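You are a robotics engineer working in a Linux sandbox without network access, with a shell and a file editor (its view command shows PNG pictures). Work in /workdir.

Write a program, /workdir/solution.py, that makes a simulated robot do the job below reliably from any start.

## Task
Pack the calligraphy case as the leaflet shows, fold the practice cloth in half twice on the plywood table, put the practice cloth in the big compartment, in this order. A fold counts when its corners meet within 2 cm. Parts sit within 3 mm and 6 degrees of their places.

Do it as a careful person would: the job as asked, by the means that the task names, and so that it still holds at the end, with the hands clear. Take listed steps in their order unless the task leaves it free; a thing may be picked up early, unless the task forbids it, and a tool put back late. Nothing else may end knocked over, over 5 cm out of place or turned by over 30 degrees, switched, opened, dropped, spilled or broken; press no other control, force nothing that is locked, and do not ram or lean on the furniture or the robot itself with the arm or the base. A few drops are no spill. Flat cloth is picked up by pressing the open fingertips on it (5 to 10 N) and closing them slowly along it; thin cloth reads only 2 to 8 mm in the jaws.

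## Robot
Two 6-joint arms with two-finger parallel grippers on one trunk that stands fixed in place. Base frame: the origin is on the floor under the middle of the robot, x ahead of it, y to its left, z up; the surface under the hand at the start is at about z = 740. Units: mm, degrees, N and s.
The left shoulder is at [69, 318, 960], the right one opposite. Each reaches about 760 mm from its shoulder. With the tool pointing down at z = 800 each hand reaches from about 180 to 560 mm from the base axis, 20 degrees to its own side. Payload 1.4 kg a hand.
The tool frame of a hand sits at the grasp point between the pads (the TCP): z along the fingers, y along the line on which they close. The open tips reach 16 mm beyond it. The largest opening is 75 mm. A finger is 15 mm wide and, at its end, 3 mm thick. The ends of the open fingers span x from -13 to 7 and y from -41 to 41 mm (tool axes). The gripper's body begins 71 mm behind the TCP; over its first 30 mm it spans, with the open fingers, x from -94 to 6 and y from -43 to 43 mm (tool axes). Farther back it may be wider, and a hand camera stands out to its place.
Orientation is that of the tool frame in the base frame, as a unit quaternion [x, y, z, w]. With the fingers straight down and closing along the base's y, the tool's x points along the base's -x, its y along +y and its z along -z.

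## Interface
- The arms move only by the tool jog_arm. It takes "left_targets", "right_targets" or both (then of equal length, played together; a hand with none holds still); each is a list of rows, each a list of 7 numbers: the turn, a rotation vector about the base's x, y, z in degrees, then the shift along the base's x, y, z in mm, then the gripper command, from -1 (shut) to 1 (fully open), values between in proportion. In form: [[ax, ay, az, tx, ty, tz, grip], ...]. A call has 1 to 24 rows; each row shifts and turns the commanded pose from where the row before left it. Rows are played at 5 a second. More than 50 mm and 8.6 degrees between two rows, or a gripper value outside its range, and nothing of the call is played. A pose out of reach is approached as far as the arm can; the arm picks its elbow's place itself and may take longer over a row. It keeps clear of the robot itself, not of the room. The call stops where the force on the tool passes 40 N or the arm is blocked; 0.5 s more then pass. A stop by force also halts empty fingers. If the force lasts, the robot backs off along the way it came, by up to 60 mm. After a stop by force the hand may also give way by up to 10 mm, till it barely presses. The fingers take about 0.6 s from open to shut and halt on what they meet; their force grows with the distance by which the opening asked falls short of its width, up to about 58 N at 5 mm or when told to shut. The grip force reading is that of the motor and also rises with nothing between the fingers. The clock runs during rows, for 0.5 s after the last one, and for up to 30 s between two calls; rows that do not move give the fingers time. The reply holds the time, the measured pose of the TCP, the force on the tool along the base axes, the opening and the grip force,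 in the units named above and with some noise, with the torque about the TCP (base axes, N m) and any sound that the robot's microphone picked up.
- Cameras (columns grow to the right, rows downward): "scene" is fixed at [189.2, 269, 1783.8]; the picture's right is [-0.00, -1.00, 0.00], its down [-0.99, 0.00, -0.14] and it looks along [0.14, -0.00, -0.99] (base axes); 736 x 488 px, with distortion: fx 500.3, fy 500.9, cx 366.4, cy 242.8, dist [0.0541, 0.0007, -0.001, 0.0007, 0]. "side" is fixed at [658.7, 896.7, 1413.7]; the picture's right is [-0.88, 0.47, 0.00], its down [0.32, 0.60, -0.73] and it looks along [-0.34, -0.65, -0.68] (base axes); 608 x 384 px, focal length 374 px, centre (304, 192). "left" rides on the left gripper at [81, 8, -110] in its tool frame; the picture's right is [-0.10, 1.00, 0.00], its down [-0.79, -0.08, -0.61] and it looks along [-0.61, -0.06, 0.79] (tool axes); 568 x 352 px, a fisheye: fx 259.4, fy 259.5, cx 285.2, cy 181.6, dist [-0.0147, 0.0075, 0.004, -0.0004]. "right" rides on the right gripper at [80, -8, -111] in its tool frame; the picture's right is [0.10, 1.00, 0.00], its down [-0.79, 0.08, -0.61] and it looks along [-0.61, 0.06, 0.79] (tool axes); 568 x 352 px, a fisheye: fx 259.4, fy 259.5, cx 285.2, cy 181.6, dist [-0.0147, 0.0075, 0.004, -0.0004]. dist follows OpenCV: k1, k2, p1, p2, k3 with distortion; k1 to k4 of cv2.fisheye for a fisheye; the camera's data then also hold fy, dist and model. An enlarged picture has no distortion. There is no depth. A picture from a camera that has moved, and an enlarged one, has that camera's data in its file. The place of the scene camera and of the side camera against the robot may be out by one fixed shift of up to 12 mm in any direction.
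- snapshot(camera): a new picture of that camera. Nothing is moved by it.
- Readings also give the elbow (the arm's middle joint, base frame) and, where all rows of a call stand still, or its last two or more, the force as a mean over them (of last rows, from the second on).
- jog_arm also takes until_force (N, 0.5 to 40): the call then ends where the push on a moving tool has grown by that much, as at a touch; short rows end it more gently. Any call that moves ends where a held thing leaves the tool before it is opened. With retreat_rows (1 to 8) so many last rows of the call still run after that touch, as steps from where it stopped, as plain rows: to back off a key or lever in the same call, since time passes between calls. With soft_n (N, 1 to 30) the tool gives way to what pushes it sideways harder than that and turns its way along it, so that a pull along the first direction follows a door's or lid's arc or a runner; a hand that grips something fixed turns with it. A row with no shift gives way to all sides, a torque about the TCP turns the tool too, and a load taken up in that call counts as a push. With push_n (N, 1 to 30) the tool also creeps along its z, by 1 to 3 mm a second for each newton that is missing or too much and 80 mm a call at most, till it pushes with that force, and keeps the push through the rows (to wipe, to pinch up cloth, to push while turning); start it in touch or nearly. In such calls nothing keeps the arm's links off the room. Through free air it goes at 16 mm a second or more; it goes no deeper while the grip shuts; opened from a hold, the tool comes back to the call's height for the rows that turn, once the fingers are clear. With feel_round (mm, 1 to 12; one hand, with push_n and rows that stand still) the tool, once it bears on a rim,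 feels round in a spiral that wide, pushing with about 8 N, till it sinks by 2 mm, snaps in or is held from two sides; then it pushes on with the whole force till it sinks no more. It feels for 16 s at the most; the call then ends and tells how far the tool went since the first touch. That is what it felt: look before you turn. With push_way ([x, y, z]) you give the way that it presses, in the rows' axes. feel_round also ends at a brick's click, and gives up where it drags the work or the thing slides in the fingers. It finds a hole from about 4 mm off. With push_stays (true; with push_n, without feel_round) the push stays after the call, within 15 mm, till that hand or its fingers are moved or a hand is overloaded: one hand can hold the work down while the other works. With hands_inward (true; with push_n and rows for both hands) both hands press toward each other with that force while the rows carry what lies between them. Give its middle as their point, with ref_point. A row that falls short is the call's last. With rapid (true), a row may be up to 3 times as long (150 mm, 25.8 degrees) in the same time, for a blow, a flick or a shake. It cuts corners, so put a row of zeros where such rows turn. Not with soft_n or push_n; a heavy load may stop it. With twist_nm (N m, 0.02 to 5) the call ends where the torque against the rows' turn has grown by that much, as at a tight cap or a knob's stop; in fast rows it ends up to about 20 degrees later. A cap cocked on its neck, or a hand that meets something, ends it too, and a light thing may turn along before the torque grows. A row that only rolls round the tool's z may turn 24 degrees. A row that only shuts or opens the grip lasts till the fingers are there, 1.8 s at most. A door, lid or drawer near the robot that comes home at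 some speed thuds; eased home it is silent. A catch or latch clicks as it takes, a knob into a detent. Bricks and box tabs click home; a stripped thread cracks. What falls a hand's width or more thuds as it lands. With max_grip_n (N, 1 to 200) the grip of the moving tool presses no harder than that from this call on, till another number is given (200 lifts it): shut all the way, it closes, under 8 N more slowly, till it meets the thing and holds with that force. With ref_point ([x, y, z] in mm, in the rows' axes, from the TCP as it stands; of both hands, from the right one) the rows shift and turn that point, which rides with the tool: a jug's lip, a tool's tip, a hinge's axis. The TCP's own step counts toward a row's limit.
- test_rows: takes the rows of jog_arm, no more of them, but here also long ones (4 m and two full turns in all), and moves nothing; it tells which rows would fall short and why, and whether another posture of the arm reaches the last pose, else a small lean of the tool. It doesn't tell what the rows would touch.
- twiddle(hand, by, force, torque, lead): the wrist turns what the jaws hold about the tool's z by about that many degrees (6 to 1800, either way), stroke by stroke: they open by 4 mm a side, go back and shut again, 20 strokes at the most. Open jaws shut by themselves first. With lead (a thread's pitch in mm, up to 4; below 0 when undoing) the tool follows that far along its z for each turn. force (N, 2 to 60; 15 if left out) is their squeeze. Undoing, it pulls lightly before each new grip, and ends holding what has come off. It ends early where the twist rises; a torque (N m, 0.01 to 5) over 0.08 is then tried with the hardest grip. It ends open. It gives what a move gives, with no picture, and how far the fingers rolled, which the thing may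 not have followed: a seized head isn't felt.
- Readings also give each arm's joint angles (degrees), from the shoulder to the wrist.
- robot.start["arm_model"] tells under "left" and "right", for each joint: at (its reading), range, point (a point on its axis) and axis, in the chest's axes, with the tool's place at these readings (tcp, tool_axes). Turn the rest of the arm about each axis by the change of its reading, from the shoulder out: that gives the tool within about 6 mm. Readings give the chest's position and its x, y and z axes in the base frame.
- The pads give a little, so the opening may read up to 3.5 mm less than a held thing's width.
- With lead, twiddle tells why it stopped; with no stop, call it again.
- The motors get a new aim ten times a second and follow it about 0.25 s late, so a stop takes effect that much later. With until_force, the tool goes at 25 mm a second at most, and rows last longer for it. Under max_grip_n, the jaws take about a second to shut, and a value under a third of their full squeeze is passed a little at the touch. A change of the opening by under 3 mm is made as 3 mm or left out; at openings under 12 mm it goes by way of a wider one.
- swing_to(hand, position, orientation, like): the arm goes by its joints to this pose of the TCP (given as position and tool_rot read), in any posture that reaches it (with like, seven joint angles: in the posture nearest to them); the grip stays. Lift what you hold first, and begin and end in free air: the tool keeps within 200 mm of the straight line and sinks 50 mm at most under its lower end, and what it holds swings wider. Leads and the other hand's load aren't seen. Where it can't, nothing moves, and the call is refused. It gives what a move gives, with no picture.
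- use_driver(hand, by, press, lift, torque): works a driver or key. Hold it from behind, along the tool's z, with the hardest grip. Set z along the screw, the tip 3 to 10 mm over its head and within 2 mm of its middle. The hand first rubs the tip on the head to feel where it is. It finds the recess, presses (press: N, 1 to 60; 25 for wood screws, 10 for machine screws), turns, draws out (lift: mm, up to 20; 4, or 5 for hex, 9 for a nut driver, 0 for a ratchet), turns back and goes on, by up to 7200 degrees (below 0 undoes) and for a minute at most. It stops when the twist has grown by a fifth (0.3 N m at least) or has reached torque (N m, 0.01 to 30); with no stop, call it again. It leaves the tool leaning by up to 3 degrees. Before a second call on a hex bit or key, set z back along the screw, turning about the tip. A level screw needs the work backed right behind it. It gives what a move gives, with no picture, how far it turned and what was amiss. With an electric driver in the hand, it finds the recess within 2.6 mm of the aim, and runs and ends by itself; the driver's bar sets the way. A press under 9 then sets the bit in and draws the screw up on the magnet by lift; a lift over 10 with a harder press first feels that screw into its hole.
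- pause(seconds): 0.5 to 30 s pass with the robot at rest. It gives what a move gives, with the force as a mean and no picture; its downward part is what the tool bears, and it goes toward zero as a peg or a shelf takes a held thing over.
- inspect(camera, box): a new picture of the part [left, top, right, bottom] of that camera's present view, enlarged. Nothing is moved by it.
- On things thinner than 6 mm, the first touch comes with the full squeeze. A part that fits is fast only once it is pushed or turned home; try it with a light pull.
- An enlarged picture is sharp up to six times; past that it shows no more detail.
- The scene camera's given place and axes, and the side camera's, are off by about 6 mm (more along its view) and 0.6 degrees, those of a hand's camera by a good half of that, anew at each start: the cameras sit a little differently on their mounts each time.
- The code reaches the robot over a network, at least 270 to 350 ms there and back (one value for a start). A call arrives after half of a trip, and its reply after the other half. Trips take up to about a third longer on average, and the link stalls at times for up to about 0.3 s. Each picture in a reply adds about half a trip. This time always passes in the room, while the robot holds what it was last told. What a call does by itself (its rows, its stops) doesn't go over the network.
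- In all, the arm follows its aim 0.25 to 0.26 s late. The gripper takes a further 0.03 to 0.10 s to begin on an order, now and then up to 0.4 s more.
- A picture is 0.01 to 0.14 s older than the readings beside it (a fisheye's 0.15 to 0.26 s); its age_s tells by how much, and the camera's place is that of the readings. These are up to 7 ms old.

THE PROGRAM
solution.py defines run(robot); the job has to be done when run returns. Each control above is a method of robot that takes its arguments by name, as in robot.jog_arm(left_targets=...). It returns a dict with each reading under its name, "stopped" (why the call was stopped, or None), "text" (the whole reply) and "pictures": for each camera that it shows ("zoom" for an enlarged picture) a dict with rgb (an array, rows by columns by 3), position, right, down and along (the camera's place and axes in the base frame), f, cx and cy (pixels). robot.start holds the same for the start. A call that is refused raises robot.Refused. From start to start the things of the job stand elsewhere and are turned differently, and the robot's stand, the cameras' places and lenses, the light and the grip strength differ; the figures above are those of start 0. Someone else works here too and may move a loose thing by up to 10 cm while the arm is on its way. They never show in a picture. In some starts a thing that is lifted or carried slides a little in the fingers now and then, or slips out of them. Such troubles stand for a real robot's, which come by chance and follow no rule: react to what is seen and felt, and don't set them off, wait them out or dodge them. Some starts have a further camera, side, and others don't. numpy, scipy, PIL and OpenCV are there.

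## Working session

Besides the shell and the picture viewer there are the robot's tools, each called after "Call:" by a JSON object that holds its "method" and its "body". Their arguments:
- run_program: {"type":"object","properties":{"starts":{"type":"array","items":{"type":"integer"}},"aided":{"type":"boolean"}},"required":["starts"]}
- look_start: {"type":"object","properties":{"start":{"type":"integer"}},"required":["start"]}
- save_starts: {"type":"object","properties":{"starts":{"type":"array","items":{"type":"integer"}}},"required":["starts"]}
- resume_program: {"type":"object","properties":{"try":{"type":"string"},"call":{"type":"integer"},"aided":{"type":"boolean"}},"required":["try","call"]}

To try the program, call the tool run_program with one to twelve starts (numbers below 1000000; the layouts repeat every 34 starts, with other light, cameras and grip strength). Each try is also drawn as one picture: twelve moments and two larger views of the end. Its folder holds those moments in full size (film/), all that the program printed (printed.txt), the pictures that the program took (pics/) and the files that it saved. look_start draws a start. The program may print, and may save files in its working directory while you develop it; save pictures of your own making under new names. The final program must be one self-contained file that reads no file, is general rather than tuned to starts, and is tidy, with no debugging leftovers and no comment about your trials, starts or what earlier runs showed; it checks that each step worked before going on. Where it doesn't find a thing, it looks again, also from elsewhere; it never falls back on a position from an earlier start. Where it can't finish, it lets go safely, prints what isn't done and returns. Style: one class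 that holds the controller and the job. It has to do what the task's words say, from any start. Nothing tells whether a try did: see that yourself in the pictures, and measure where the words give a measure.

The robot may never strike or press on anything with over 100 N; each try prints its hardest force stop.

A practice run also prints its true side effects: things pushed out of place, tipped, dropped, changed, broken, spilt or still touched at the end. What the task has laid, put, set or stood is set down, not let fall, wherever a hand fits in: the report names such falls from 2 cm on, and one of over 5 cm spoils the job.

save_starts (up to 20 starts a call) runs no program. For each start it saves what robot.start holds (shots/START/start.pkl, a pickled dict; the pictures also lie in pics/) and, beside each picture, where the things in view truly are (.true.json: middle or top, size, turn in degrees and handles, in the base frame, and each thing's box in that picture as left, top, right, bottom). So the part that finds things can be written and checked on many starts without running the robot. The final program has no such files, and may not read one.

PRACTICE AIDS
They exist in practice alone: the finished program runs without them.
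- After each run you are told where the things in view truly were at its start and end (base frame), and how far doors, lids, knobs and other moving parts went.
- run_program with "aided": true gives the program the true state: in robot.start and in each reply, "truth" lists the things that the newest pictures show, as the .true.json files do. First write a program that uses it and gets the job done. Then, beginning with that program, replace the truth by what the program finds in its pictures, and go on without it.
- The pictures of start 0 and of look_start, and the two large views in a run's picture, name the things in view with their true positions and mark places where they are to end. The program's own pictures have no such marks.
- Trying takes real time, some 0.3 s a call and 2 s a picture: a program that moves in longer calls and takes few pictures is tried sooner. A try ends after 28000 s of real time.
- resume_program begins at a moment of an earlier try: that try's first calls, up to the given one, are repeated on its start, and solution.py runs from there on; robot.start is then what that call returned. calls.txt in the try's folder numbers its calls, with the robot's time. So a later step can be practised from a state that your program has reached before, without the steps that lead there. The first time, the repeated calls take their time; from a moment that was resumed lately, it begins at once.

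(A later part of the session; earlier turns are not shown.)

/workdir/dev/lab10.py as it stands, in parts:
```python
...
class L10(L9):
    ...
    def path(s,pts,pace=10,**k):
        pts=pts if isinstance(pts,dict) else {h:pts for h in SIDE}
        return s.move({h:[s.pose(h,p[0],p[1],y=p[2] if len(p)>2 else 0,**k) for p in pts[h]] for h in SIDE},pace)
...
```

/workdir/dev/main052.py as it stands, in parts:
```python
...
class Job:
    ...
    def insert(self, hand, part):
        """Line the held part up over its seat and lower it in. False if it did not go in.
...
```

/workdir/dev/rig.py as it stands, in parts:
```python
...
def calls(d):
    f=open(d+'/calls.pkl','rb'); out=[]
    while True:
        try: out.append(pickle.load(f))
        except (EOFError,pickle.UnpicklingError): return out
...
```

```bash
cd /workdir; cat src/40_control.py
```

```text
class Job:
    """The controller of the robot and the job that it does."""

    def __init__(self, robot):
        self.robot = robot
        self.random = np.random.default_rng(0)
        self.arms = {hand: self.new_arm(hand) for hand in SIDE}
        self.overhead = Record(pose=camera_pose(robot.start['pictures']['scene']))
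        self.whites = {}
        self.case, self.board, self.rails, self.leaflet = (
            Record(shape=shape, pose=None) for shape in (CASE, BOARD, RAILS, LEAFLET))
        self.trunk = Record(shape=TRUNK, pose=np.eye(4))
        self.table = self.cloth = None
        self.parts = make_parts()

    # ---------------------------------------------------------------------------------------- arms

    def new_arm(self, hand):
        start = self.robot.start
        pose = self.read_pose(start, hand)
        mount = inverse(pose) @ camera_pose(start['pictures'][hand])
        return Record(command=pose, q=backward(hand, pose), slack=np.zeros(6), grip=1.0,
                      gap=start[hand + '_finger_gap'], errors=ERROR_MEAN.copy(),
                      doubt=np.diag(ERROR_SPREAD ** 2), leads=LEADS.copy(), given_mount=mount,
                      mount=mount, held=None, hold=None, astray=False)

    @staticmethod
    def read_pose(reply, hand):
        T = shift(reply[hand + '_position'])
        T[:3, :3] = Rotation.from_quat(reply[hand + '_tool_rot']).as_matrix()
        return T

    def links(self, hand, errors=None):
        """The true angles of an arm's links."""
        arm = self.arms[hand]
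        errors = arm.errors if errors is None else errors
        return arm.q + joint_errors(hand, arm.q, errors) + errors[LASH] * arm.slack

    def tool(self, hand):
        return true_pose(hand, self.links(hand), self.arms[hand].errors)

    def readings_for(self, hand, links):
        errors = self.arms[hand].errors
        return links - joint_errors(hand, links - joint_errors(hand, links, errors), errors)

    def reach_margin(self, hand, T):
        """Degrees left to the nearest joint limit at these tool poses; negative out of reach."""
        errors = self.arms[hand].errors
        q = true_links(hand, T, errors) - errors[OFFSET]
        return np.nan_to_num(np.minimum(q - JOINT_LOW, JOINT_HIGH - q).min(-1), nan=-90.0)

    def note(self, reply):
        """Take over the readings of a reply. The local calibration fades with the way gone."""
        for hand, arm in self.arms.items():
            q = backward(hand, self.read_pose(reply, hand))
            gone = q - arm.q
            arm.q, arm.gap = q, reply[hand + '_finger_gap']
            kept = np.ones(36)
            kept[LOCAL] = np.exp(-norm(gone) / 50 - min(norm(gone), 1) / 12)
            arm.errors = arm.errors * kept
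            arm.doubt = arm.doubt * np.outer(kept, kept) + np.diag((1 - kept ** 2) * ERROR_SPREAD ** 2)
        return reply

    def swing(self, hand, T):
        """Go through free air to a pose as it is read; this also fixes the commanded pose."""
        arm = self.arms[hand]
        before = arm.q
        try:
            self.note(self.robot.swing_to(hand=hand, position=origin(T).tolist(),
                                          orientation=Rotation.from_matrix(T[:3, :3]).as_quat().tolist()))
            arm.command, arm.astray = T, False
            arm.slack = np.clip(arm.slack + (arm.q - before) / 0.25, -1, 1)
        except self.robot.Refused:
            q = backward(hand, T)
            self.move({hand: true_pose(hand, q + joint_errors(hand, q, arm.errors), arm.errors)})
            arm.astray = True

    @staticmethod
    def rows(start, poses, grip):
        before = np.concatenate([start[None], poses[:-1]])
        return np.c_[untwist(poses @ inverse(before))[:, :3], origin(poses) - origin(before),
                     np.broadcast_to(grip, len(poses))]

    def send(self, commands, grips=None, **options):
        """Play commanded poses, a row each, for one hand or both. False if they fell short.

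        A stop makes the measured poses the commanded ones, for both arms.
        """
        rows = {hand: self.rows(self.arms[hand].command, poses, (grips or {}).get(hand, self.arms[hand].grip))
                for hand, poses in commands.items()}
        count = len(next(iter(commands.values())))
        for part in np.array_split(np.arange(count), -(-count // 24)):
            reply = self.note(self.robot.jog_arm(
                **{hand + '_targets': rows[hand][part].tolist() for hand in rows}, **options))
            short = 'out of reach' in reply['text']
            for hand, arm in self.arms.items():
                if hand in rows:
                    arm.command, arm.grip = commands[hand][part[-1]], float(rows[hand][part[-1], 6])
                    arm.astray |= short or 'push_n' in options
                if reply['stopped'] or short and hand in rows:
                    arm.command = forward(hand, arm.q)
            if reply['stopped'] or short:
                return False
        return True

    def allowed(self, hand, *poses):
        """Whether the robot would let the tool go to these poses; it keeps well clear of its own body."""
        arm = self.arms[hand]
        aims = self.readings_for(hand, true_links(hand, shift((-5, 0, 0)) @ poses[::-1], arm.errors))
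        if np.isnan(aims).any():
            return True
        poses = forward(hand, np.vstack([np.linspace(backward(hand, arm.command), aims[0], 7)[1:], aims[1:]]))
        reply = self.robot.test_rows(**{hand + '_targets': self.rows(arm.command, poses, arm.grip).tolist()})
        return "robot's body" not in reply['text']

    def move(self, paths, pace=30.0, grips=None, learn=False, press=0.0):
        """Take one hand or both through true tool poses, by at most pace mm a row.

        Each joint's command leads it by its friction and by what the load makes it sag, so that it
        arrives where it should. Slow moves through free air can teach the leads.
        """
        ways, counts = {}, 1
        for hand, path in paths.items():
            way = true_links(hand, np.reshape(path, (-1, 4, 4)), self.arms[hand].errors)
            if self.reach_margin(hand, np.reshape(path, (-1, 4, 4))).min() < -2.5:
                raise RuntimeError(f'a pose is out of the {hand} arm\'s reach')
            ways[hand] = way = np.vstack([self.links(hand), way])
            poses = forward(hand, way)
            steps = untwist(inverse(poses[:-1]) @ poses[1:])
            need = np.max([norm(steps[:, 3:]), 5 * norm(steps[:, :3]),
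                           4 * np.abs(np.diff(way, axis=0)).max(1)], 0)
            counts = np.maximum(counts, np.ceil(need / pace).astype(int))
        aims = {}
        for hand, way in ways.items():
            arm = self.arms[hand]
            links = np.vstack([np.linspace(a, b, n + 1)[1:] for a, b, n in zip(way, way[1:], counts)])
            sense, offsets = np.zeros(6), []
            for leg in np.diff(way, axis=0):
                sense = np.where(np.abs(leg) > 0.04, np.sign(leg), sense)
                arm.slack = np.where(sense == 0, arm.slack, sense)
                lead = (arm.leads[0] * (1 - sense) + arm.leads[1] * (1 + sense)) / 2
                offsets.append(lead - arm.errors[LASH] * arm.slack)
            aim = self.readings_for(hand, links) + np.repeat(offsets, counts, 0)
            if arm.held:
                torque = arm.held.mass * 9.81 * levers(hand, links, origin(arm.hold)) / 1000
                aim += np.degrees(torque / STIFFNESS)
            aim -= np.degrees(press * levers(hand, links, 16 * UP) / 1000 / STIFFNESS)
            aim = np.clip(aim, JOINT_LOW + 0.3, JOINT_HIGH - 0.3)
            aims[hand] = np.vstack([backward(hand, arm.command), aim, aim[-1]])
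        before = {hand: self.arms[hand].q for hand in ways}
        done = self.send(self.within_row_limits(aims), grips)
        for hand, way in ways.items() if done and learn else ():
            arm, leg, short = self.arms[hand], way[-1] - way[-2], way[-1] - self.links(hand)
            stuck = (np.abs(arm.q - before[hand]) < 0.04) & (short * leg > 0) & (np.abs(short) > 0.08)
            more = np.where(stuck, 0.22 * np.sign(short), 0.35 * np.clip(short, -0.6, 0.6))
            arm.leads = LEADS * np.clip((arm.leads + more * [leg < -0.3, leg > 0.3]) / LEADS, 0.4, 2.2)
        return done

    @staticmethod
    def within_row_limits(aims):
        """Commanded poses along joint angles, with every step that is too long for a row halved."""
        while True:
            poses = {hand: forward(hand, q) for hand, q in aims.items()}
            steps = np.array([untwist(inverse(T[:-1]) @ T[1:]) for T in poses.values()])
            long = np.flatnonzero(((norm(steps[..., :3]) > 8.4) | (norm(steps[..., 3:]) > 49)).any(0))
            if not len(long):
                return {hand: T[1:] for hand, T in poses.items()}
            aims = {hand: np.insert(q, long + 1, (q[long] + q[long + 1]) / 2, 0)
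                    for hand, q in aims.items()}

    def set_gap(self, hand, gap, rows=1, **options):
        """Open or shut the fingers to a gap, over so many rows, with the arm at rest."""
        arm = self.arms[hand]
        grips = np.linspace(arm.grip, np.clip(gap / 37.5 - 1, -1, 1), rows + 1)[1:]
        return self.send({hand: np.repeat(arm.command[None], rows, 0)}, {hand: grips}, **options)

    def bodies(self, but=None):
        """The things whose places are known."""
        things = [self.case, self.board, self.rails, *self.parts]
        return [thing for thing in things if thing.pose is not None and thing is not but]

    def obstacles(self, but=None):
        return widened(height_field([*self.bodies(but), self.leaflet, self.trunk]), 2)

    def raised(self, hand, T, height):
        """The pose that much higher, and tilted or drawn inward where the arm needs that."""
        bearing = turn(Z, heading(origin(T) - shoulder(hand)))
        lean, inward = grid(np.arange(-30, 61, 2), (0, 0.3, 0.6))
        poses = (shift(origin(T)) @ bearing @ shift(height * np.c_[-inward, 0 * lean, 1 + 0 * lean])
                 @ turn(Y, -lean) @ inverse(bearing) @ shift(-origin(T)) @ T)
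        cost = np.abs(lean) + 60 * inward - 100 * np.minimum(self.reach_margin(hand, poses), 2.5)
        return poses[cost.argmin()]

    def route(self, hand, T):
        """The lowest and straightest way to a pose that keeps the hand and its load clear.

        A long way also clears the tallest part, wherever someone may have put that.
        """
        arm, here = self.arms[hand], self.tool(hand)
        field = np.maximum(self.obstacles(arm.held), TABLE + 68 * (norm(origin(T - here)[:2]) > 60))
        points = hand_points(arm.gap, 75 - arm.gap)[0]
        if arm.held:
            points = np.vstack([points, apply(arm.hold, arm.held.skin[:300])])
        best = (-np.inf, None)
        for rise, inward in sorted(zip(*grid(np.arange(0, 200, 10), (0, 50, 100, 150))), key=sum):
            level = min(here[2, 3], T[2, 3]) + rise
            path = [self.raised(hand, E, level - E[2, 3]) if level > E[2, 3] else E for E in (here, T)]
            if inward:
                middle = true_pose(hand, true_links(hand, np.array(path), arm.errors).mean(0), arm.errors)
                path.insert(1, shift(inward * unit((shoulder(hand) - origin(middle)) * (1, 1, 0))) @ middle)
            if self.reach_margin(hand, np.array(path)).min() > -2:
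                links = true_links(hand, np.array(path), arm.errors)
                way = np.linspace(links[:-1], links[1:], 24).reshape(-1, 6)
                room = headroom(field, apply(true_pose(hand, way, arm.errors), points)).min()
                if room > best[0] + 3 or room > 16:
                    best = room, path
                if room > 16:
                    break
        return [*(best[1] or []), T]

    def travel(self, hand, T, gap=None):
        """Go to a pose through free air. If the command has gone astray, fix it on arrival."""
        arm = self.arms[hand]
        grips = None if gap is None else {hand: min(gap / 37.5 - 1, 1)}
        done = self.move({hand: self.route(hand, T)}, 24 if arm.held else 36, grips)
        if done and (arm.astray or norm(origin(self.tool(hand) - T)) > 9):
            self.swing(hand, forward(hand, arm.q))
        return done

    def park(self, hand, bearing=PARKED[0]):
        """Take an arm out of the way, to its own side."""
        q = np.r_[SIDE[hand] * bearing, PARKED[1:]]
        arm = self.arms[hand]
        if np.abs(arm.q - q)[1:4].max() > 8 or SIDE[hand] * arm.q[0] < bearing - 8:
            self.travel(hand, true_pose(hand, q, arm.errors))

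    # ------------------------------------------------------------------------------------- cameras

    def scene_view(self, centre=None, width=None):
        """A picture from above: all of it, or enlarged so that it spans width mm about a point."""
        if centre is None:
            picture = self.robot.snapshot(camera='scene')['pictures']['scene']
            return make_view(picture, self.overhead, white=self.whites.get('scene'))
        lens = self.robot.start['pictures']['scene']
        size = np.array(lens['rgb'].shape[1::-1], float)
        seen = apply(inverse(self.overhead.pose), centre)
        box = size * np.clip(width * lens['f'] / seen[2] / size[0], 1 / 6, 1)
        corner = np.clip(pixels(lens, seen) - box / 2, 0, size - box)
        reply = self.robot.inspect(camera='scene', box=np.r_[corner, corner + box].astype(int).tolist())
        picture = reply['pictures']['zoom']
        given = inverse(camera_pose(lens)) @ camera_pose(picture)
        return make_view(picture, self.overhead, given, self.whites.get('scene'))

    def hand_view(self, hand):
        """A picture from a hand at rest, on a carrier that stands for the tool."""
        arm = self.arms[hand]
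        for _ in range(4):
            picture = self.robot.snapshot(camera=hand)['pictures'][hand]
            pose = camera_pose(picture) @ inverse(arm.given_mount)
            crept = norm(origin(pose) - origin(forward(hand, arm.q)))
            arm.q = backward(hand, pose)
            if crept < 1.0:
                break
        view = make_view(picture, Record(pose=self.tool(hand)), arm.mount, self.whites.get(hand),
                         [gripper_blocker(arm.gap)])
        if view.white is None:
            view.white = self.whites[hand] = white_point(view, self.case)
        return view

    def tool_doubt(self, hand):
        """How the tool's pose varies with the arm's errors, and the covariance that results."""
        arm = self.arms[hand]
        back = inverse(self.tool(hand))
        varied = [true_pose(hand, self.links(hand, e), e) for e in arm.errors + 0.01 * np.eye(36)]
        slope = untwist(back @ np.array(varied)).T / 0.01
        return slope, slope @ arm.doubt @ slope.T + np.diag([0.02] * 3 + [0.05] * 3) ** 2

    def localise(self, hand, view, landmarks, others=()):
        """Find the tool's pose from the landmarks in its picture and calibrate the arm with it."""
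        arm, tool = self.arms[hand], view.carrier
        slope, doubt = self.tool_doubt(hand)
        expected, best = tool.pose, None
        spread = np.sqrt(np.diag(doubt))
        blur = view.picture['f'] * (np.radians(spread[:3].max()) + spread[3:].max() / 250)
        span = float(np.clip(2 * blur, 4, 30))
        for attempt in range(16 if span > 10 else 4):
            scatter = self.random.multivariate_normal(np.zeros(6), doubt) * min(attempt, 2) * 0.6
            tool.pose = expected @ twist(scatter)
            if span > 10 or attempt:
                u, v = np.degrees(best_slide(view, landmarks, max(span, 10), others) / view.picture['f'])
                tool.pose = tool.pose @ view.mount @ twist([v, -u, 0, 0, 0, 0]) @ inverse(view.mount)
            reaches = [r for r in (10, 7, 5) if r < span or attempt] + [4, 3, 2]
            fit = align([view], landmarks, [unknown(tool, doubt, expected)], reaches, others, 6)
            fit.met, fit.pose = fit.share @ fit.count / max(fit.count.sum(), 1), tool.pose
            if best is None or fit.met > best.met:
                best = fit
            if best.met > 0.75:
                break
        found = best.met > 0.6 and best.count.sum() > 40
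        if found:
            gain = arm.doubt @ slope.T
            weight = best.information @ np.linalg.inv(np.eye(6) + doubt @ best.information)
            arm.errors = arm.errors + gain @ np.linalg.solve(doubt, untwist(inverse(expected) @ best.pose))
            left = arm.doubt - gain @ weight @ gain.T
            arm.doubt = (left + left.T) / 2
        tool.pose = self.tool(hand)
        return found

    def find_mount(self, hand, picture):
        """Fit the camera's place on the hand to the outline of the fingers."""
        arm = self.arms[hand]
        fingers = Record(shape=finger_outline(arm.gap), pose=np.eye(4))
        camera = Record(pose=None)
        view, best = make_view(picture, camera), (0, arm.mount)
        for depth in (0, 3, -3):
            camera.pose = arm.given_mount @ lift(depth)
            slide = best_slide(view, [fingers], 16, spacing=3) * 115 / picture['f']
            camera.pose = camera.pose @ shift([*-slide, 0])
            prior = unknown(camera, [0.3] * 3 + [3] * 3, arm.given_mount)
            fit = align([view], [fingers], [prior], [6, 4, 3, 2, 2], spacing=2)
            best = max(best, (fit.share[0], camera.pose), key=lambda pair: pair[0])
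        arm.mount = best[1]
        return best[0]

    # --------------------------------------------------------------------------- case, board, arms

    def find_furniture(self):
        """Locate the case and the board; their known sizes also set the scene camera right."""
        flat = [1e-3, 1e-3, 3, 20, 20, 1e-3]
        given = self.overhead.pose
        for _ in range(3):
            whole = self.scene_view()
            self.case.pose = find_slab(whole, 240, 366, 24, lambda rgb: tints(rgb)[..., 0])
            self.board.pose = find_slab(whole, 330, 240, BOARD_TOP, lambda rgb: tints(rgb) @ (-1, 1, 0))
            bodies = [self.case, self.board]
            unknowns = [unknown(body, flat) for body in bodies]
            unknowns.append(unknown(self.overhead, [0.5, 0.5, 0.4, 4, 4, 8], given))
            align([whole], bodies, unknowns, [4, 3, 2, 2], spacing=3)
            views = [self.scene_view(origin(body.pose), 600) for body in bodies]
            fit = align(views, bodies, unknowns, [4, 3, 2, 2], spacing=3)
            if fit.share.min() > 0.55:
                self.rails.pose = self.board.pose
                whole.white = self.whites['scene'] = white_point(whole, self.case)
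                self.leaflet.pose = find_leaflet(whole, self.case)
                self.table = find_table(whole, bodies)
                return whole
        raise RuntimeError('the case or the parts board was not found')

    def landmarks(self):
        return [self.case, self.board]

    def gaze(self, hand, target, height, swivel=0.0, tilt=10.0):
        """A tool pose at a height over the table, with the camera looking toward the target."""
        yaw = heading(target - shoulder(hand))
        for back in range(0, 400, 20):
            place = apply(turn(Z, yaw), (-back, 0, 0)) + (*target[:2], TABLE + height)
            T = hand_pose(place, yaw + swivel, tilt)
            if self.reach_margin(hand, T) > 4:
                break
        return T

    def calibrate(self, hand):
        """Show the case to an arm's camera from several poses, then the board to the left one."""
        side, case, board = SIDE[hand], self.case.pose, self.board.pose
        stops = [(apply(case, (-40, 60 * side, 0)), 190, 0, 10),
                 (apply(case, (-60, 40 + 90 * side, 0)), 140, 40 * side, 25),
                 (apply(case, (-30, 70 + 130 * side, 0)), 130, -30 * side, 0)]
        if hand == 'left':
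            stops += [(apply(board, (-30, -60, 0)), 190, 0, 10), (apply(board, (0, 0, 0)), 160, 40, 25)]
        found = 0
        for number, stop in enumerate(stops):
            self.swing(hand, self.gaze(hand, *stop))
            self.note(self.robot.pause(seconds=1.0))
            view = self.hand_view(hand)
            if not number:
                self.find_mount(hand, view.picture)
                view.mount = self.arms[hand].mount
            found += self.localise(hand, view, self.landmarks(), self.bodies())
        if found < 2:
            raise RuntimeError(f'the {hand} camera does not recognise the case')
```

```bash
cd /workdir; cat dev/cl.py dev/lab29.py dev/lab27.py dev/t123.py dev/lg.sh; cat src/50_find.py
```

```text
"""cloth lab harness"""
from trace_ import *
import re
def start_number(): return int(re.search(r'start(\d+)',os.getcwd()).group(1))
def c_(a): return str(np.round(a).astype(int).tolist()).replace(' ','')
def angles(plan,k):
    out=[]
    for h in SIDE:
        G=plan.frames[k]@plan.grips[h][k]; R=turn(Z,-heading(plan.frames[k][:3,0]))@G; z=R[:3,2]
        out+=[np.degrees(np.arcsin(-z[1]*SIDE[h])),np.degrees(np.arctan2(z[0],-z[2]))]
    return c_(out)
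def about(plan): E=plan.frames[-1]; return f'c{plan.cost:.0f} end{c_(origin(E)[:2])}/{heading(E[:3,0]):.0f} sp{c_([-np.sign(plan.grips[h][0][1,0]) for h in SIDE])} {angles(plan,0)}{angles(plan,-5)}{angles(plan,-1)}'
class CL(Job):
    shots=0; tag='f1'; E=np.eye(4)
    def setup(s):
        for hand in SIDE: s.swing(hand, forward(hand, PARKED * [SIDE[hand], 1, 1, 1, 1, 1]))
        s.find_furniture(); T=s.robot.start['truth']; c=s.true('calligraphy case',T)
        s.tw=s.case.pose@inverse(shift([*c['centre'][:2],740])) if c else s.case.pose@inverse(shift([*(np.array(s.true('big compartment')['top'][:2])-(0,95)),740]))
        for h in ('right','left'): s.calibrate(h); s.park(h,20)
        from world import world
        for p,q in zip(s.parts,world(T,s.tw).parts): p.pose=q.pose
    def true(s,name,t=None):
        x=[x for x in (t or STATE.truth) if x['name']==name]; return x[0] if x else None
    def corners(s):
        s.robot.snapshot(camera='scene'); return apply(s.tw,s.true('practice cloth')['own_corners'])
    def diff(s,C=None):
        C=s.corners() if C is None else C
        Q=apply(inverse(shift(origin(s.E))@turn(Z,heading(s.E[:3,0]))),C)[:,:2]
        return c_([Q[0]-Q[3],Q[1]-Q[2]]) if s.tag=='f1' else c_(Q[[0,2,1]]-Q[3])+f' spread {norm(C[:,None]-C).max():.0f}'
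    def shot(s,tag,centre=None,width=480,cam='scene'):
        p=s.scene_view(centre,width).picture if cam=='scene' else s.robot.snapshot(camera=cam)['pictures'][cam]
        cv2.imwrite(f'x{s.shots:02d}_{tag}.png',p['rgb'][:,:,::-1]); s.shots+=1
    def shots2(s,tag):
        for h in SIDE: s.shot(s.tag+tag+'_'+h,cam=h)
    def hand_view(s,hand):
        v=Job.hand_view(s,hand); STATE.view=v; return v
    def gaps(s): return [s.arms[h].gap for h in SIDE]
def keepview(tag):
    j=STATE.job; cv2.imwrite(f'x{j.shots:02d}_{j.tag}{tag}.png',STATE.view.picture['rgb'][:,:,::-1]); j.shots+=1
def po(r,view,frame,lines,*a): STATE.meas.append(f'x{r.offset:.1f}'+(f'g{r.gather:.0f}' if a else '')+f'({r.score:.2f})'); keepview('row' if a else 'aim')
after(M,'print_offset',po); STATE.meas=[]

def said():
    m=' '.join(STATE.meas); STATE.meas=[]; return m
def guard(robot,work,cls=CL):
    j=cls(Recorder(robot)); STATE.job=j
    try: work(j)
    except Exception as e: log(traceback.format_exc()); print('FAILED',repr(e)[:100])
from cl import *
after(M,'edge_distance',lambda r,*a:STATE.meas.append(f'e{r}'))
class L29(CL):
    def rel(s,S): return apply(inverse(S),s.corners())
    def pinch(s,plan):
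        ok=Job.pinch(s,plan); m=[x.split('(')[0] for x in said().split()]
        log('## P',len(m)//4-1,*m[-8:-4],'|',*m[-4::2],ok); s.E=plan.spine; return ok
    def flip(s,plan):
        S=plan.spine; A=s.A=s.rel(S); log('## f1',c_(A[0,:2]-A[3,:2]),c_(A[1,:2]-A[2,:2]))
        s.plan_=plan; checkpoint(s,'flip'); s.shot('f1',origin(S)+(80,0,0),420); Job.flip(s,plan)
    def stow(s):
        s.tag='f2'; C=s.rel(s.E); log('## f2',s.diff(),'c2',c_(s.A[2,:2]),'moved',c_(C[2,:2]-s.A[2,:2]),'c3',c_(C[3,:2]),c_(s.cloth.size)); checkpoint(s,'stow')
        s.shot('f2',origin(s.cloth.frame),320)
        Job.stow(s); s.E=s.E@turn(Z,180); log('## in',s.diff(),c_(s.cloth.size)); s.shot('in',origin(s.cloth.frame),320)
def work(j): j.setup(); j.fold(); j.stow()
after(Job,'scoop',lambda r,s,plan,*a:log('## sc',r))
def run(robot): guard(robot,work,L29)
from lab26 import *
class Stop(BaseException): pass
class L27(L26):
    def rub(s,gap):
        for g in (44,38,32,27,22):
            Job.rub(s,g); s.shot('g%d'%g,cam='right'); s.shot('s%d'%g,origin(s.tool('right')),260)
        s.rise(1.5,4); s.shot('risen',cam='right')
        for g in (12,0): s.set_gaps(g,1); s.shot('g%d'%g,cam='right')
        log('##',[ (p.offset,p.gather) for p in [s.print_under(h,s.crease,(79,158),np.arange(10,50)) for h in SIDE]]); raise Stop
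    def straddle(s,crease,poses): s.crease=crease; return Job.straddle(s,crease,poses)
def run(robot):
    j=STATE.job=L27(Hybrid(robot,'/workdir/runs/049_start51',57)); j.setup(); j.force=10
    try: j.pinch(j.plan_folds(j.find_cloth()))
    except Stop: pass
import sys; sys.path.insert(0,'/workdir/dev')
from rig import *
import glob,re
for s in sys.argv[2:]:
    d=f'runs/{sys.argv[1]}_start{s}'; n0=int(re.search(r'ck_(\d+)_stow',glob.glob(d+'/ck_*_stow.pkl')[0]).group(1)); out=[]; last=None; n=-1
    for name,kw,r in calls(d):
        if isinstance(r,str): continue
        n+=1
        t=[x for x in (r.get('truth') or []) if x['name']=='practice cloth']
        if n>=n0 and t:
            C=np.array(t[0]['own_corners']); v=C[0,:2]-C[3,:2]; w=C[2,:2]-C[3,:2]
            k=np.r_[v,w].astype(int)
            if last is None or np.abs(k-last).max()>2: out.append(f'{n}{name[:3]}{k.tolist()}g{r.get("right_finger_gap",0):.0f}'.replace(' ','')); last=k
    print(s,*out)
#!/bin/bash
for d in $(ls -d /workdir/runs/$1_start* | sort -t t -k3 -n); do echo "== ${d##*start}"; grep '##' $d/log.txt | sed 's/^[^#]*## //' | grep -v "${2:-^steep \[\|^f1 pinch\|^f1 hang}" | sed 's/np.int64//g' | cut -c1-150; done

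    def prepare(self):
        for hand in SIDE:
            self.swing(hand, forward(hand, PARKED * [SIDE[hand], 1, 1, 1, 1, 1]))
        self.survey()
        for hand in ('right', 'left'):
            self.calibrate(hand)
            self.park(hand, 20)
        for part in self.parts:
            if part.pose is None:
                self.seek(part)

    # ------------------------------------------------------------------------------- finding parts

    def look(self, hand):
        """A picture from a hand, set right by the case and the board, and whether those were seen."""
        arm, view = self.arms[hand], self.hand_view(hand)
        if arm.held:
            arm.held.pose = self.tool(hand) @ arm.hold
        view.placed = self.localise(hand, view, self.landmarks(), self.bodies())
        if arm.held:
            arm.held.pose = self.tool(hand) @ arm.hold
        return view

    def search(self, part, view, enlarge, best=Record(merit=0.65, pose=None)):
        """Seek a part all over the table in a picture, to better a fit; without any it has no pose."""
        others = self.bodies(part)
        field, blanked = height_field(others), [*others, self.leaflet]
        ranked = sorted((guesses(part, view, spot, part.radius, 3, field, blanked)[0]
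                         for spot in colour_spots(part, view, self.table, blanked)),
                        key=lambda guess: -guess.score)
        tried = []
        for guess in ranked:
            spot = origin(guess.pose)
            if guess.score > 0.15 and best.merit < 1 and all(norm(spot - old) > 15 for old in tried):
                tried.append(spot)
                close = self.scene_view(spot, 240 + 1.5 * part.radius) if enlarge else view
                best = best_of([best, recognise(part, close, spot, 12, field, others)])
        part.pose = best.pose

    def survey(self):
        """Find the furniture and the loose parts from above."""
        for hand in SIDE:
            if self.table is not None:
                self.park(hand)
        before = self.case.pose
        whole = self.find_furniture()
        loose = [part for part in self.parts
                 if not part.packed and all(part is not arm.held for arm in self.arms.values())]
        for part in self.parts:
            if part.packed:
                part.pose = self.case.pose @ inverse(before) @ part.pose
        for part in loose:
            part.pose = None
        for part in loose:
            self.search(part, whole, True)

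    def seek(self, part):
        """Look for a lost part from above, then through the hands' cameras."""
        self.survey()
        spots = [('left', self.board, (0, 0, 0)), ('right', self.case, (0, -60, 0)),
                 ('left', self.board, (0, -260, 0)), ('right', self.case, (0, 180, 0)),
                 ('left', self.board, (-120, 100, 0)), ('left', self.board, (160, 60, 0))]
        for hand, body, spot in spots:
            if part.pose is None:
                self.take_turn(hand)
                self.travel(hand, self.gaze(hand, apply(body.pose, spot), 170, tilt=-5), 75)
                self.search(part, self.look(hand), False)
        if part.pose is None:
            raise RuntimeError(f'the {part.name} was not found')

    def inspect_part(self, hand, part, sure=0.6):
        """Measure a resting part from close by. It is left without a pose if no fit is that sure."""
        view, others = self.look(hand), self.bodies(part)
        fit = recognise(part, view, origin(part.pose), 15, height_field(others), others, part.pose)
        if fit.merit < 0.9:
            self.search(part, view, False, Record(merit=max(0.85, fit.merit + 0.2),
                                                  pose=fit.pose if fit.merit > sure else None))
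```

```bash
cd /workdir; python dev/t123.py 052 17 51 130 266 77 41 42 43 85; dev/lg.sh 052 'xxxx' | paste -sd' ' | sed 's/== /\n/g' | cut -c1-420
```

```text
17 90sna[13,0,9,4]g0 98jog[5,12,0,10]g20 99jog[-8,10,-9,5]g20 100jog[-14,-1,-10,-4]g20 109jog[-18,-9,-10,-5]g8 120jog[-20,-14,-9,-5]g6 131jog[-23,-17,-9,-5]g3 132jog[-24,-20,-9,-5]g3 133jog[-22,-13,-10,-4]g3 134jog[-24,-16,-10,-4]g3
51 90sna[11,-2,9,2]g0 98jog[6,9,3,8]g20 99jog[-5,11,-6,7]g20 100jog[-11,2,-9,-1]g20 110jog[-23,-25,-8,2]g3 111jog[-21,-30,-7,2]g3 113jog[-31,-30,-4,7]g3
130 94sna[16,-2,14,7]g0 102jog[8,13,1,15]g20 103jog[-7,14,-12,10]g20 104jog[-16,2,-15,-5]g20 114jog[-35,-24,-14,-6]g3 115jog[-36,-38,-13,-8]g3 116jog[-32,-35,-12,-4]g3 117jog[-42,-36,-12,-4]g3
266 91sna[15,-3,8,0]g0 99jog[9,12,4,7]g20 100jog[-6,15,-4,8]g20 101jog[-15,3,-8,1]g20 110jog[-26,-17,-8,0]g3 111jog[-26,-23,-8,-1]g3 112jog[-31,-28,-11,-1]g3 113jog[-35,-27,-11,-1]g3
77 90sna[11,0,9,8]g0 98jog[3,12,-2,11]g20 99jog[-10,9,-11,4]g20 100jog[-12,-3,-9,-7]g20
41 93sna[14,-1,12,7]g0 100jog[6,11,-1,13]g20 101jog[-7,12,-13,7]g20 102jog[-14,-1,-13,-7]g20
42 108sna[13,-2,3,2]g0 115jog[7,11,0,4]g20 116jog[-6,11,-4,2]g20 117jog[-13,2,-4,-1]g20 126jog[-13,-2,-4,-2]g3 128jog[-13,-5,-5,-2]g3
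43 92sna[9,-3,11,10]g0 100jog[4,12,-4,15]g20 101jog[-8,9,-15,5]g20 102jog[-12,-2,-12,-10]g20 113jog[-15,-3,-11,-7]g3 114jog[-16,-8,-11,-10]g4
85 90sna[13,0,13,12]g0 98jog[6,12,-4,17]g20 99jog[-8,11,-17,5]g20 100jog[-14,0,-13,-10]g20 111jog[-14,-5,-12,-12]g3 113jog[-17,-7,-13,-10]g4

17 P 2 x-2.0g0 e20.5 x-1.0g0 e21.0 | x-1.0g22 x1.5g21 True f1 [4,2] [-2,2] f2 [[13,0],[9,4],[7,7]] spread 13 c2 [157,-132] moved [-12,-8] c3 [136,-143] [181,137] sc 8.1 sc 6.2 sc 3.2 in [[24,17],[9,3],[7,5]] spread 30 [184,140] 
31 P 3 x2.0g0 e20.0 x1.5g0 eNone | x-1.5g22 x3.5g23 True f1 [11,3] [3,2] f2 [[8,-41],[6,-26],[9,-24]] spread 42 c2 [153,-130] moved [-4,-2] c3 [143,-106] [175,138] sc 4.0 in [[12,-26],[4,-23],[7,-21]] spread 29 [178,136] 
41 P 2 x0.5g0 e18.5 x0.0g0 e20.0 | x-1.5g23 x1.5g21 True f1 [3,4] [0,3] f2 [[14,-1],[12,7],[12,11]] spread 17 c2 [152,-130] moved [-7,-5] c3 [133,-143] [176,135] sc 2.7 in [[14,1],[12,6],[11,8]] spread 14 [173,143] 
42 P 4 x3.0g0 e21.0 x5.0g0 e18.5 | x-1.0g22 x3.0g21 True f1 [2,5] [-2,5] f2 [[13,-2],[3,2],[2,6]] spread 14 c2 [150,-140] moved [-13,-8] c3 [134,-151] [182,135] sc 2.7 in [[14,4],[5,2],[3,3]] spread 15 [179,141] 
43 P 2 x-0.5g0 e21.5 x1.5g0 e19.5 | x-1.5g22 x1.5g21 True f1 [9,0] [-3,0] f2 [[9,-3],[11,10],[9,11]] spread 15 c2 [158,-130] moved [-9,-5] c3 [138,-145] [177,136] sc 3.4 in [[15,8],[10,9],[8,10]] spread 17 [178,141] 
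51 P 2 x-0.5g0 e20.0 x-1.0g0 e22.0 | x-1.0g23 x2.0g22 True f1 [7,2] [-3,2] f2 [[11,-2],[9,2],[6,4]] spread 12 c2 [157,-127] moved [-12,-10] c3 [136,-139] [181,136] sc 3.4 in [[30,30],[4,-7],[1,-3]] spread 45 [191,153] 
77 P 2 x1.0g0 e20.5 x-0.5g0 e21.5 | x-0.5g22 x1.5g21 True f1 [1,5] [-2,4] f2 [[11,0],[9,8],[7,12]] spread 14 c2 [152,-137] moved [-9,-6] c3 [134,-151] [176,146] sc 10.4 sc 10.4 sc 8.6 sc 3.2 in [[14,5],[10,6],[8,7]] spread 15 [175,140] 
81 P 2 x0.5g0 e19.5 x-0.5g0 e20.0 | x1.5g26 x2.5g22 True f1 [8,7] [-3,6] f2 [[6,-99],[20,-71],[17,-65]] spread 99 c2 [158,-127] moved [-2,-1] c3 [136,-57] [175,147] sc 3.2 in [[8,-90],[22,-75],[18,-70]] spread 90 [178,141] 
85 P 2 x-2.5g0 e21.0 x-1.5g0 e21.5 | x-2.0g23 x1.5g22 True f1 [3,4] [0,3] f2 [[13,0],[13,12],[12,15]] spread 19 c2 [159,-127] moved [-11,-8] c3 [135,-147] [177,135] sc 3.5 in [[17,8],[12,10],[12,11]] spread 19 [178,144] 
105 P 4 x1.5g0 e20.5 x5.0g0 e18.5 | x0.0g25 x2.5g23 True f1 [14,7] [-2,6] f2 [[6,-94],[29,-51],[27,-45]] spread 94 c2 [163,-125] moved [-1,-1] c3 [132,-75] [186,152] sc 3.1 in [[17,-84],[32,-47],[30,-30]] spread 86 [191,155] 
130 P 2 x0.0g0 e20.0 x0.5g0 eNone | x-0.5g23 x1.5g21 True f1 [11,-1] [0,-1] f2 [[16,-2],[14,7],[13,6]] spread 16 c2 [155,-137] moved [-4,-2] c3 [137,-146] [176,134] sc 2.9 in [[40,37],[12,5],[10,3]] spread 55 [196,154] 
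266 P 2 x0.0g0 e20.5 x0.5g0 eNone | x-1.5g23 x2.0g22 True f1 [9,0] [-2,1] f2 [[15,-3],[8,0],[6,1]] spread 15 c2 [156,-140] moved [-6,-4] c3 [142,-144] [178,134] sc 3.0 in [[34,26],[11,1],[7,0]] spread 43 [190,145]
```

```bash
cd /workdir; sed -n 1,200p src/10_geometry.py
```

```text
"""Pack the calligraphy case, fold the practice cloth twice and lay it in the big compartment.

The scene camera defines the world, with the table top at z = TABLE. Each arm is calibrated
against that world from what its own camera sees, and stays so through a Kalman filter. Things are
measured by fitting the edges of their solid models to the pictures. The left hand brings each part
to the big compartment, where the right hand takes it over and seats it. Both hands fold the cloth.

Units are mm, degrees and N. Poses are 4 x 4 matrices; most helpers also take stacks of them.
"""
from functools import partial
from types import SimpleNamespace as Record

import cv2
import numpy as np
from scipy.ndimage import gaussian_filter1d
from scipy.spatial import ConvexHull
from scipy.spatial.transform import Rotation

cv2.setNumThreads(1)

X, Y, Z = 0, 1, 2
TABLE = 740.0
UP = np.array([0.0, 0.0, 1.0])


# ---------------------------------------------------------------------------------------- geometry

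def norm(v):
    return np.linalg.norm(v, axis=-1)


def unit(v):
    return v / np.maximum(norm(v), 1e-9)[..., None]


def turn(axis, angle):
    a = np.radians(np.asarray(angle, float))
    T = np.broadcast_to(np.eye(4), a.shape + (4, 4)).copy()
    i, j = (axis + 1) % 3, (axis + 2) % 3
    T[..., i, i] = T[..., j, j] = np.cos(a)
    T[..., j, i], T[..., i, j] = np.sin(a), -np.sin(a)
    return T


def shift(p):
    p = np.asarray(p, float)
    T = np.broadcast_to(np.eye(4), p.shape[:-1] + (4, 4)).copy()
    T[..., :3, 3] = p
    return T


def lift(height):
    return shift(np.multiply.outer(height, UP))


def origin(T):
    return T[..., :3, 3]


def inverse(T):
    out = np.broadcast_to(np.eye(4), T.shape).copy()
    out[..., :3, :3] = np.swapaxes(T[..., :3, :3], -1, -2)
    out[..., :3, 3] = -np.einsum('...ji,...j->...i', T[..., :3, :3], origin(T))
    return out


def apply(T, points):
    """One point or an array of points, carried by one pose or by each of a stack."""
    points = np.asarray(points, float)
    offset = origin(T) if points.ndim == 1 else origin(T)[..., None, :]
    return points @ np.swapaxes(T[..., :3, :3], -1, -2) + offset


def twist(v):
    """The pose of a rotation vector followed by a shift."""
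    T = shift(v[3:])
    T[:3, :3] = Rotation.from_rotvec(v[:3], degrees=True).as_matrix()
    return T


def untwist(T):
    turned = Rotation.from_matrix(T[..., :3, :3]).as_rotvec(degrees=True)
    return np.concatenate([turned, origin(T)], -1)


def heading(v):
    return np.degrees(np.arctan2(v[..., 1], v[..., 0]))


def angle_between(a, b):
    return np.degrees(np.arccos(np.clip((unit(a) * unit(b)).sum(-1), -1, 1)))


def grid(*axes):
    """All combinations of the given values, one array for each argument."""
    return [a.ravel() for a in np.meshgrid(*axes, indexing='ij')]


# -------------------------------------------------------------------------------------- kinematics

SIDE = {'left': 1, 'right': -1}
DOWN = turn(Y, 180)
JOINT_AXES = (Z, Y, Y, Y, X, Z)
LINKS = ((20, 0, 0), (0, 0, 264), (245, 0, 60), (0, 0, -74), (0, 0, 0))
WRIST = np.array([-44.0, 0.0, -166.3])
JOINT_LOW = np.array([-135.0, -84, -64, -173, -82, -113])
JOINT_HIGH = np.array([135.0, 113, 81, -7, 82, 113])
PARKED = np.array([75.0, 10, 0, -12, 0, 0])

# How far a command must lead a joint to move it against its friction, backward and forward, and
# the stiffness of the joints in N m a radian.
LEADS = np.array([[-0.35, -1.27, -0.9, -0.72, -0.72, -0.7], [0.35, 0.93, 0.66, 0.72, 0.72, 0.7]])
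STIFFNESS = np.array([80.0, 80, 80, 10, 10, 10])

# An arm's errors, six numbers each: joint offsets, their local part, bending under the hand's
# weight, backlash, the place of the shoulder and the place of the tool.
OFFSET, LOCAL, BEND, LASH, BASE, TOOL = (slice(k, k + 6) for k in range(0, 36, 6))
ERROR_MEAN = np.r_[np.zeros(12), 0, 0, 0, 0.65, 0.65, 0, -0.18, -0.1, -0.03, -0.2, -0.2, -0.45,
                   np.zeros(12)]
ERROR_SPREAD = np.r_[1, 1.5, 1.5, 2.5, 2, 2, 0.08, 0.1, 0.1, 0.2, 0.2, 0.25,
                     0, 0.05, 0.05, 0.25, 0.3, 0, 0.04, 0.05, 0.05, 0.1, 0.1, 0.2,
                     0.7, 0.9, 0.3, 9, 6, 5, 0.4, 0.4, 0.4, 2, 2, 4]


def shoulder(hand):
    return np.array([60.0, 300.0 * SIDE[hand], 960.0])


def chain(hand, q):
    """The frames of the six joints and of the tool."""
    frames = [shift(shoulder(hand)) @ turn(Z, q[..., 0])]
    for j, link in enumerate(LINKS, 1):
        frames.append(frames[-1] @ shift(link) @ turn(JOINT_AXES[j], q[..., j]))
    return frames + [frames[-1] @ DOWN @ shift(-WRIST)]


def forward(hand, q):
    return chain(hand, q)[-1]


def backward(hand, T):
    """The joint angles of a tool pose, with the elbow up; NaN out of reach."""
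    wrist = apply(T, WRIST) - shoulder(hand)
    azimuth = heading(wrist)
    M = turn(Z, -azimuth) @ T @ DOWN
    sway = np.arcsin(np.clip(-M[..., 1, 2], -1, 1))
    pitch = np.arctan2(M[..., 0, 2], M[..., 2, 2])
    roll = np.arctan2(M[..., 1, 0], M[..., 1, 1])
    out = norm(wrist[..., :2]) - 20 + 74 * np.sin(pitch)
    up = wrist[..., 2] + 74 * np.cos(pitch)
    upper, fore, span = 264.0, np.hypot(245, 60), np.hypot(out, up)
    with np.errstate(invalid='ignore'):
        rise = np.arccos((upper ** 2 + span ** 2 - fore ** 2) / (2 * upper * span))
        bend = np.arccos((upper ** 2 + fore ** 2 - span ** 2) / (2 * upper * fore))
    q1 = np.pi / 2 - np.arctan2(up, out) - rise
    q2 = np.pi / 2 + np.arctan2(60, 245) - bend
    return np.degrees(np.stack([np.radians(azimuth), q1, q2, pitch - q1 - q2, sway, roll], -1))


def levers(hand, q, point):
    """How far a point in tool axes rises for a radian of each joint."""
    frames = chain(hand, q)
    point = apply(frames[-1], point)
    return np.stack([np.cross(F[..., :3, axis], point - origin(F))[..., 2]
                     for F, axis in zip(frames, JOINT_AXES)], -1)


def joint_errors(hand, q, errors):
    """What the links' true angles differ from the readings by, backlash aside."""
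    return errors[OFFSET] + errors[LOCAL] - errors[BEND] * levers(hand, q, WRIST + 75 * UP) / 100


def stand(hand, errors):
    return shift(shoulder(hand)) @ twist(errors[BASE]) @ shift(-shoulder(hand))


def true_pose(hand, links, errors):
    """Where the tool truly is at these true angles of the links."""
    return stand(hand, errors) @ forward(hand, links) @ twist(errors[TOOL])


def true_links(hand, T, errors):
    return backward(hand, inverse(stand(hand, errors)) @ T @ inverse(twist(errors[TOOL])))


def hand_pose(position, yaw=0, tilt=0):
    """The tool turned by yaw from closing along y, its fingers tilted away from its camera."""
    return shift(position) @ turn(Z, yaw) @ turn(Y, -np.asarray(tilt, float)) @ DOWN
```

```bash
cd /workdir; grep -n "def hand_points" -A32 src/*.py | cut -d- -f3- | cut -c1-170; ls runs/052_start51 | head -50; python - <<'E'
import sys; sys.path.insert(0,'dev')
from rig import *
for s in (17,51,130,266,77,43,85,41,42):
    c=calls(f'runs/052_start{s}'); print(s,list(c[0][2]['pictures']))
E
```

```text
src/30_things.py:47:def hand_points(gap, opening=0.0):
    """Points on the hand in tool axes, as it opens from a gap, and how far each stays off things."""
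    points = []
    for z in (16, 10, 2, -9, -21, -33, -45, -58):
        x0, x1, y0, y1 = (np.interp(-z, -np.array(FINGER)[:, 0], c) for c in np.array(FINGER).T[1:])
        points += [(x, side * (gap / 2 + y), z) for side in (1, -1)
                   for y in np.linspace(y0 + 1, y1 + opening / 2, 2 + (opening > 14))
                   for x in np.linspace(x0, x1, 2 + int((x1 - x0) / 16))]
    for axes in ((np.linspace(-94, 10, 5), np.linspace(-62, 62, 6), (-64, -120)),
                 ((69, 93), (-20, 0, 20), (-96, -122)), ((-80, -10), (-40, 40), (-190,))):
        points += list(zip(*grid(*axes)))
    points = np.array(points, float)
    return points, np.interp(-points[:, 2], (-16, 60), (0.3, 7))


def grasps(tips, width, spins=(0, 180), angles=np.arange(-30, 53, 7.5), frame=np.eye(4), cost=0.0):
    """Tool poses in a part's axes that close on it with the fingertips at one of the given points.

    The tool is spun about the frame's z from closing along its y, then tilted about the line on
    which it closes. From above, the tips' lower corner is at the point. With a wider range of
    angles the tips go a little beyond it.
    """
    tip, spin, angle = grid(np.arange(len(tips)), spins, angles)
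    T = frame @ hand_pose(np.zeros(3), spin, angle)
    if np.ptp(angles) < 90:
        T = lift(5.6 * np.abs(T[:, 2, 0])) @ T @ lift(-16)
    else:
        T = T @ lift(-12)
    return [Record(pose=shift(tips[k]) @ pose, width=width, span=width, cost=cost + 2 * k)
            for k, pose in zip(tip, T)]


def askew(part, grasp):
calls.pkl
calls.txt
ck_75_flip.pkl
ck_90_stow.pkl
film
film.png
log.txt
pics
printed.txt
solution.py
x00_f1row.png
x01_f1row.png
x02_f1row.png
x03_f1row.png
x04_f1row.png
x05_f1row.png
x06_f1.png
x07_f2.png
x08_in.png
17 ['scene', 'right', 'left', 'side']
51 ['scene', 'right', 'left', 'side']
130 ['scene', 'right', 'left', 'side']
266 ['scene', 'right', 'left', 'side']
77 ['scene', 'right', 'left', 'side']
43 ['scene', 'right', 'left', 'side']
85 ['scene', 'right', 'left', 'side']
41 ['scene', 'right', 'left', 'side']
42 ['scene', 'right', 'left', 'side']
```

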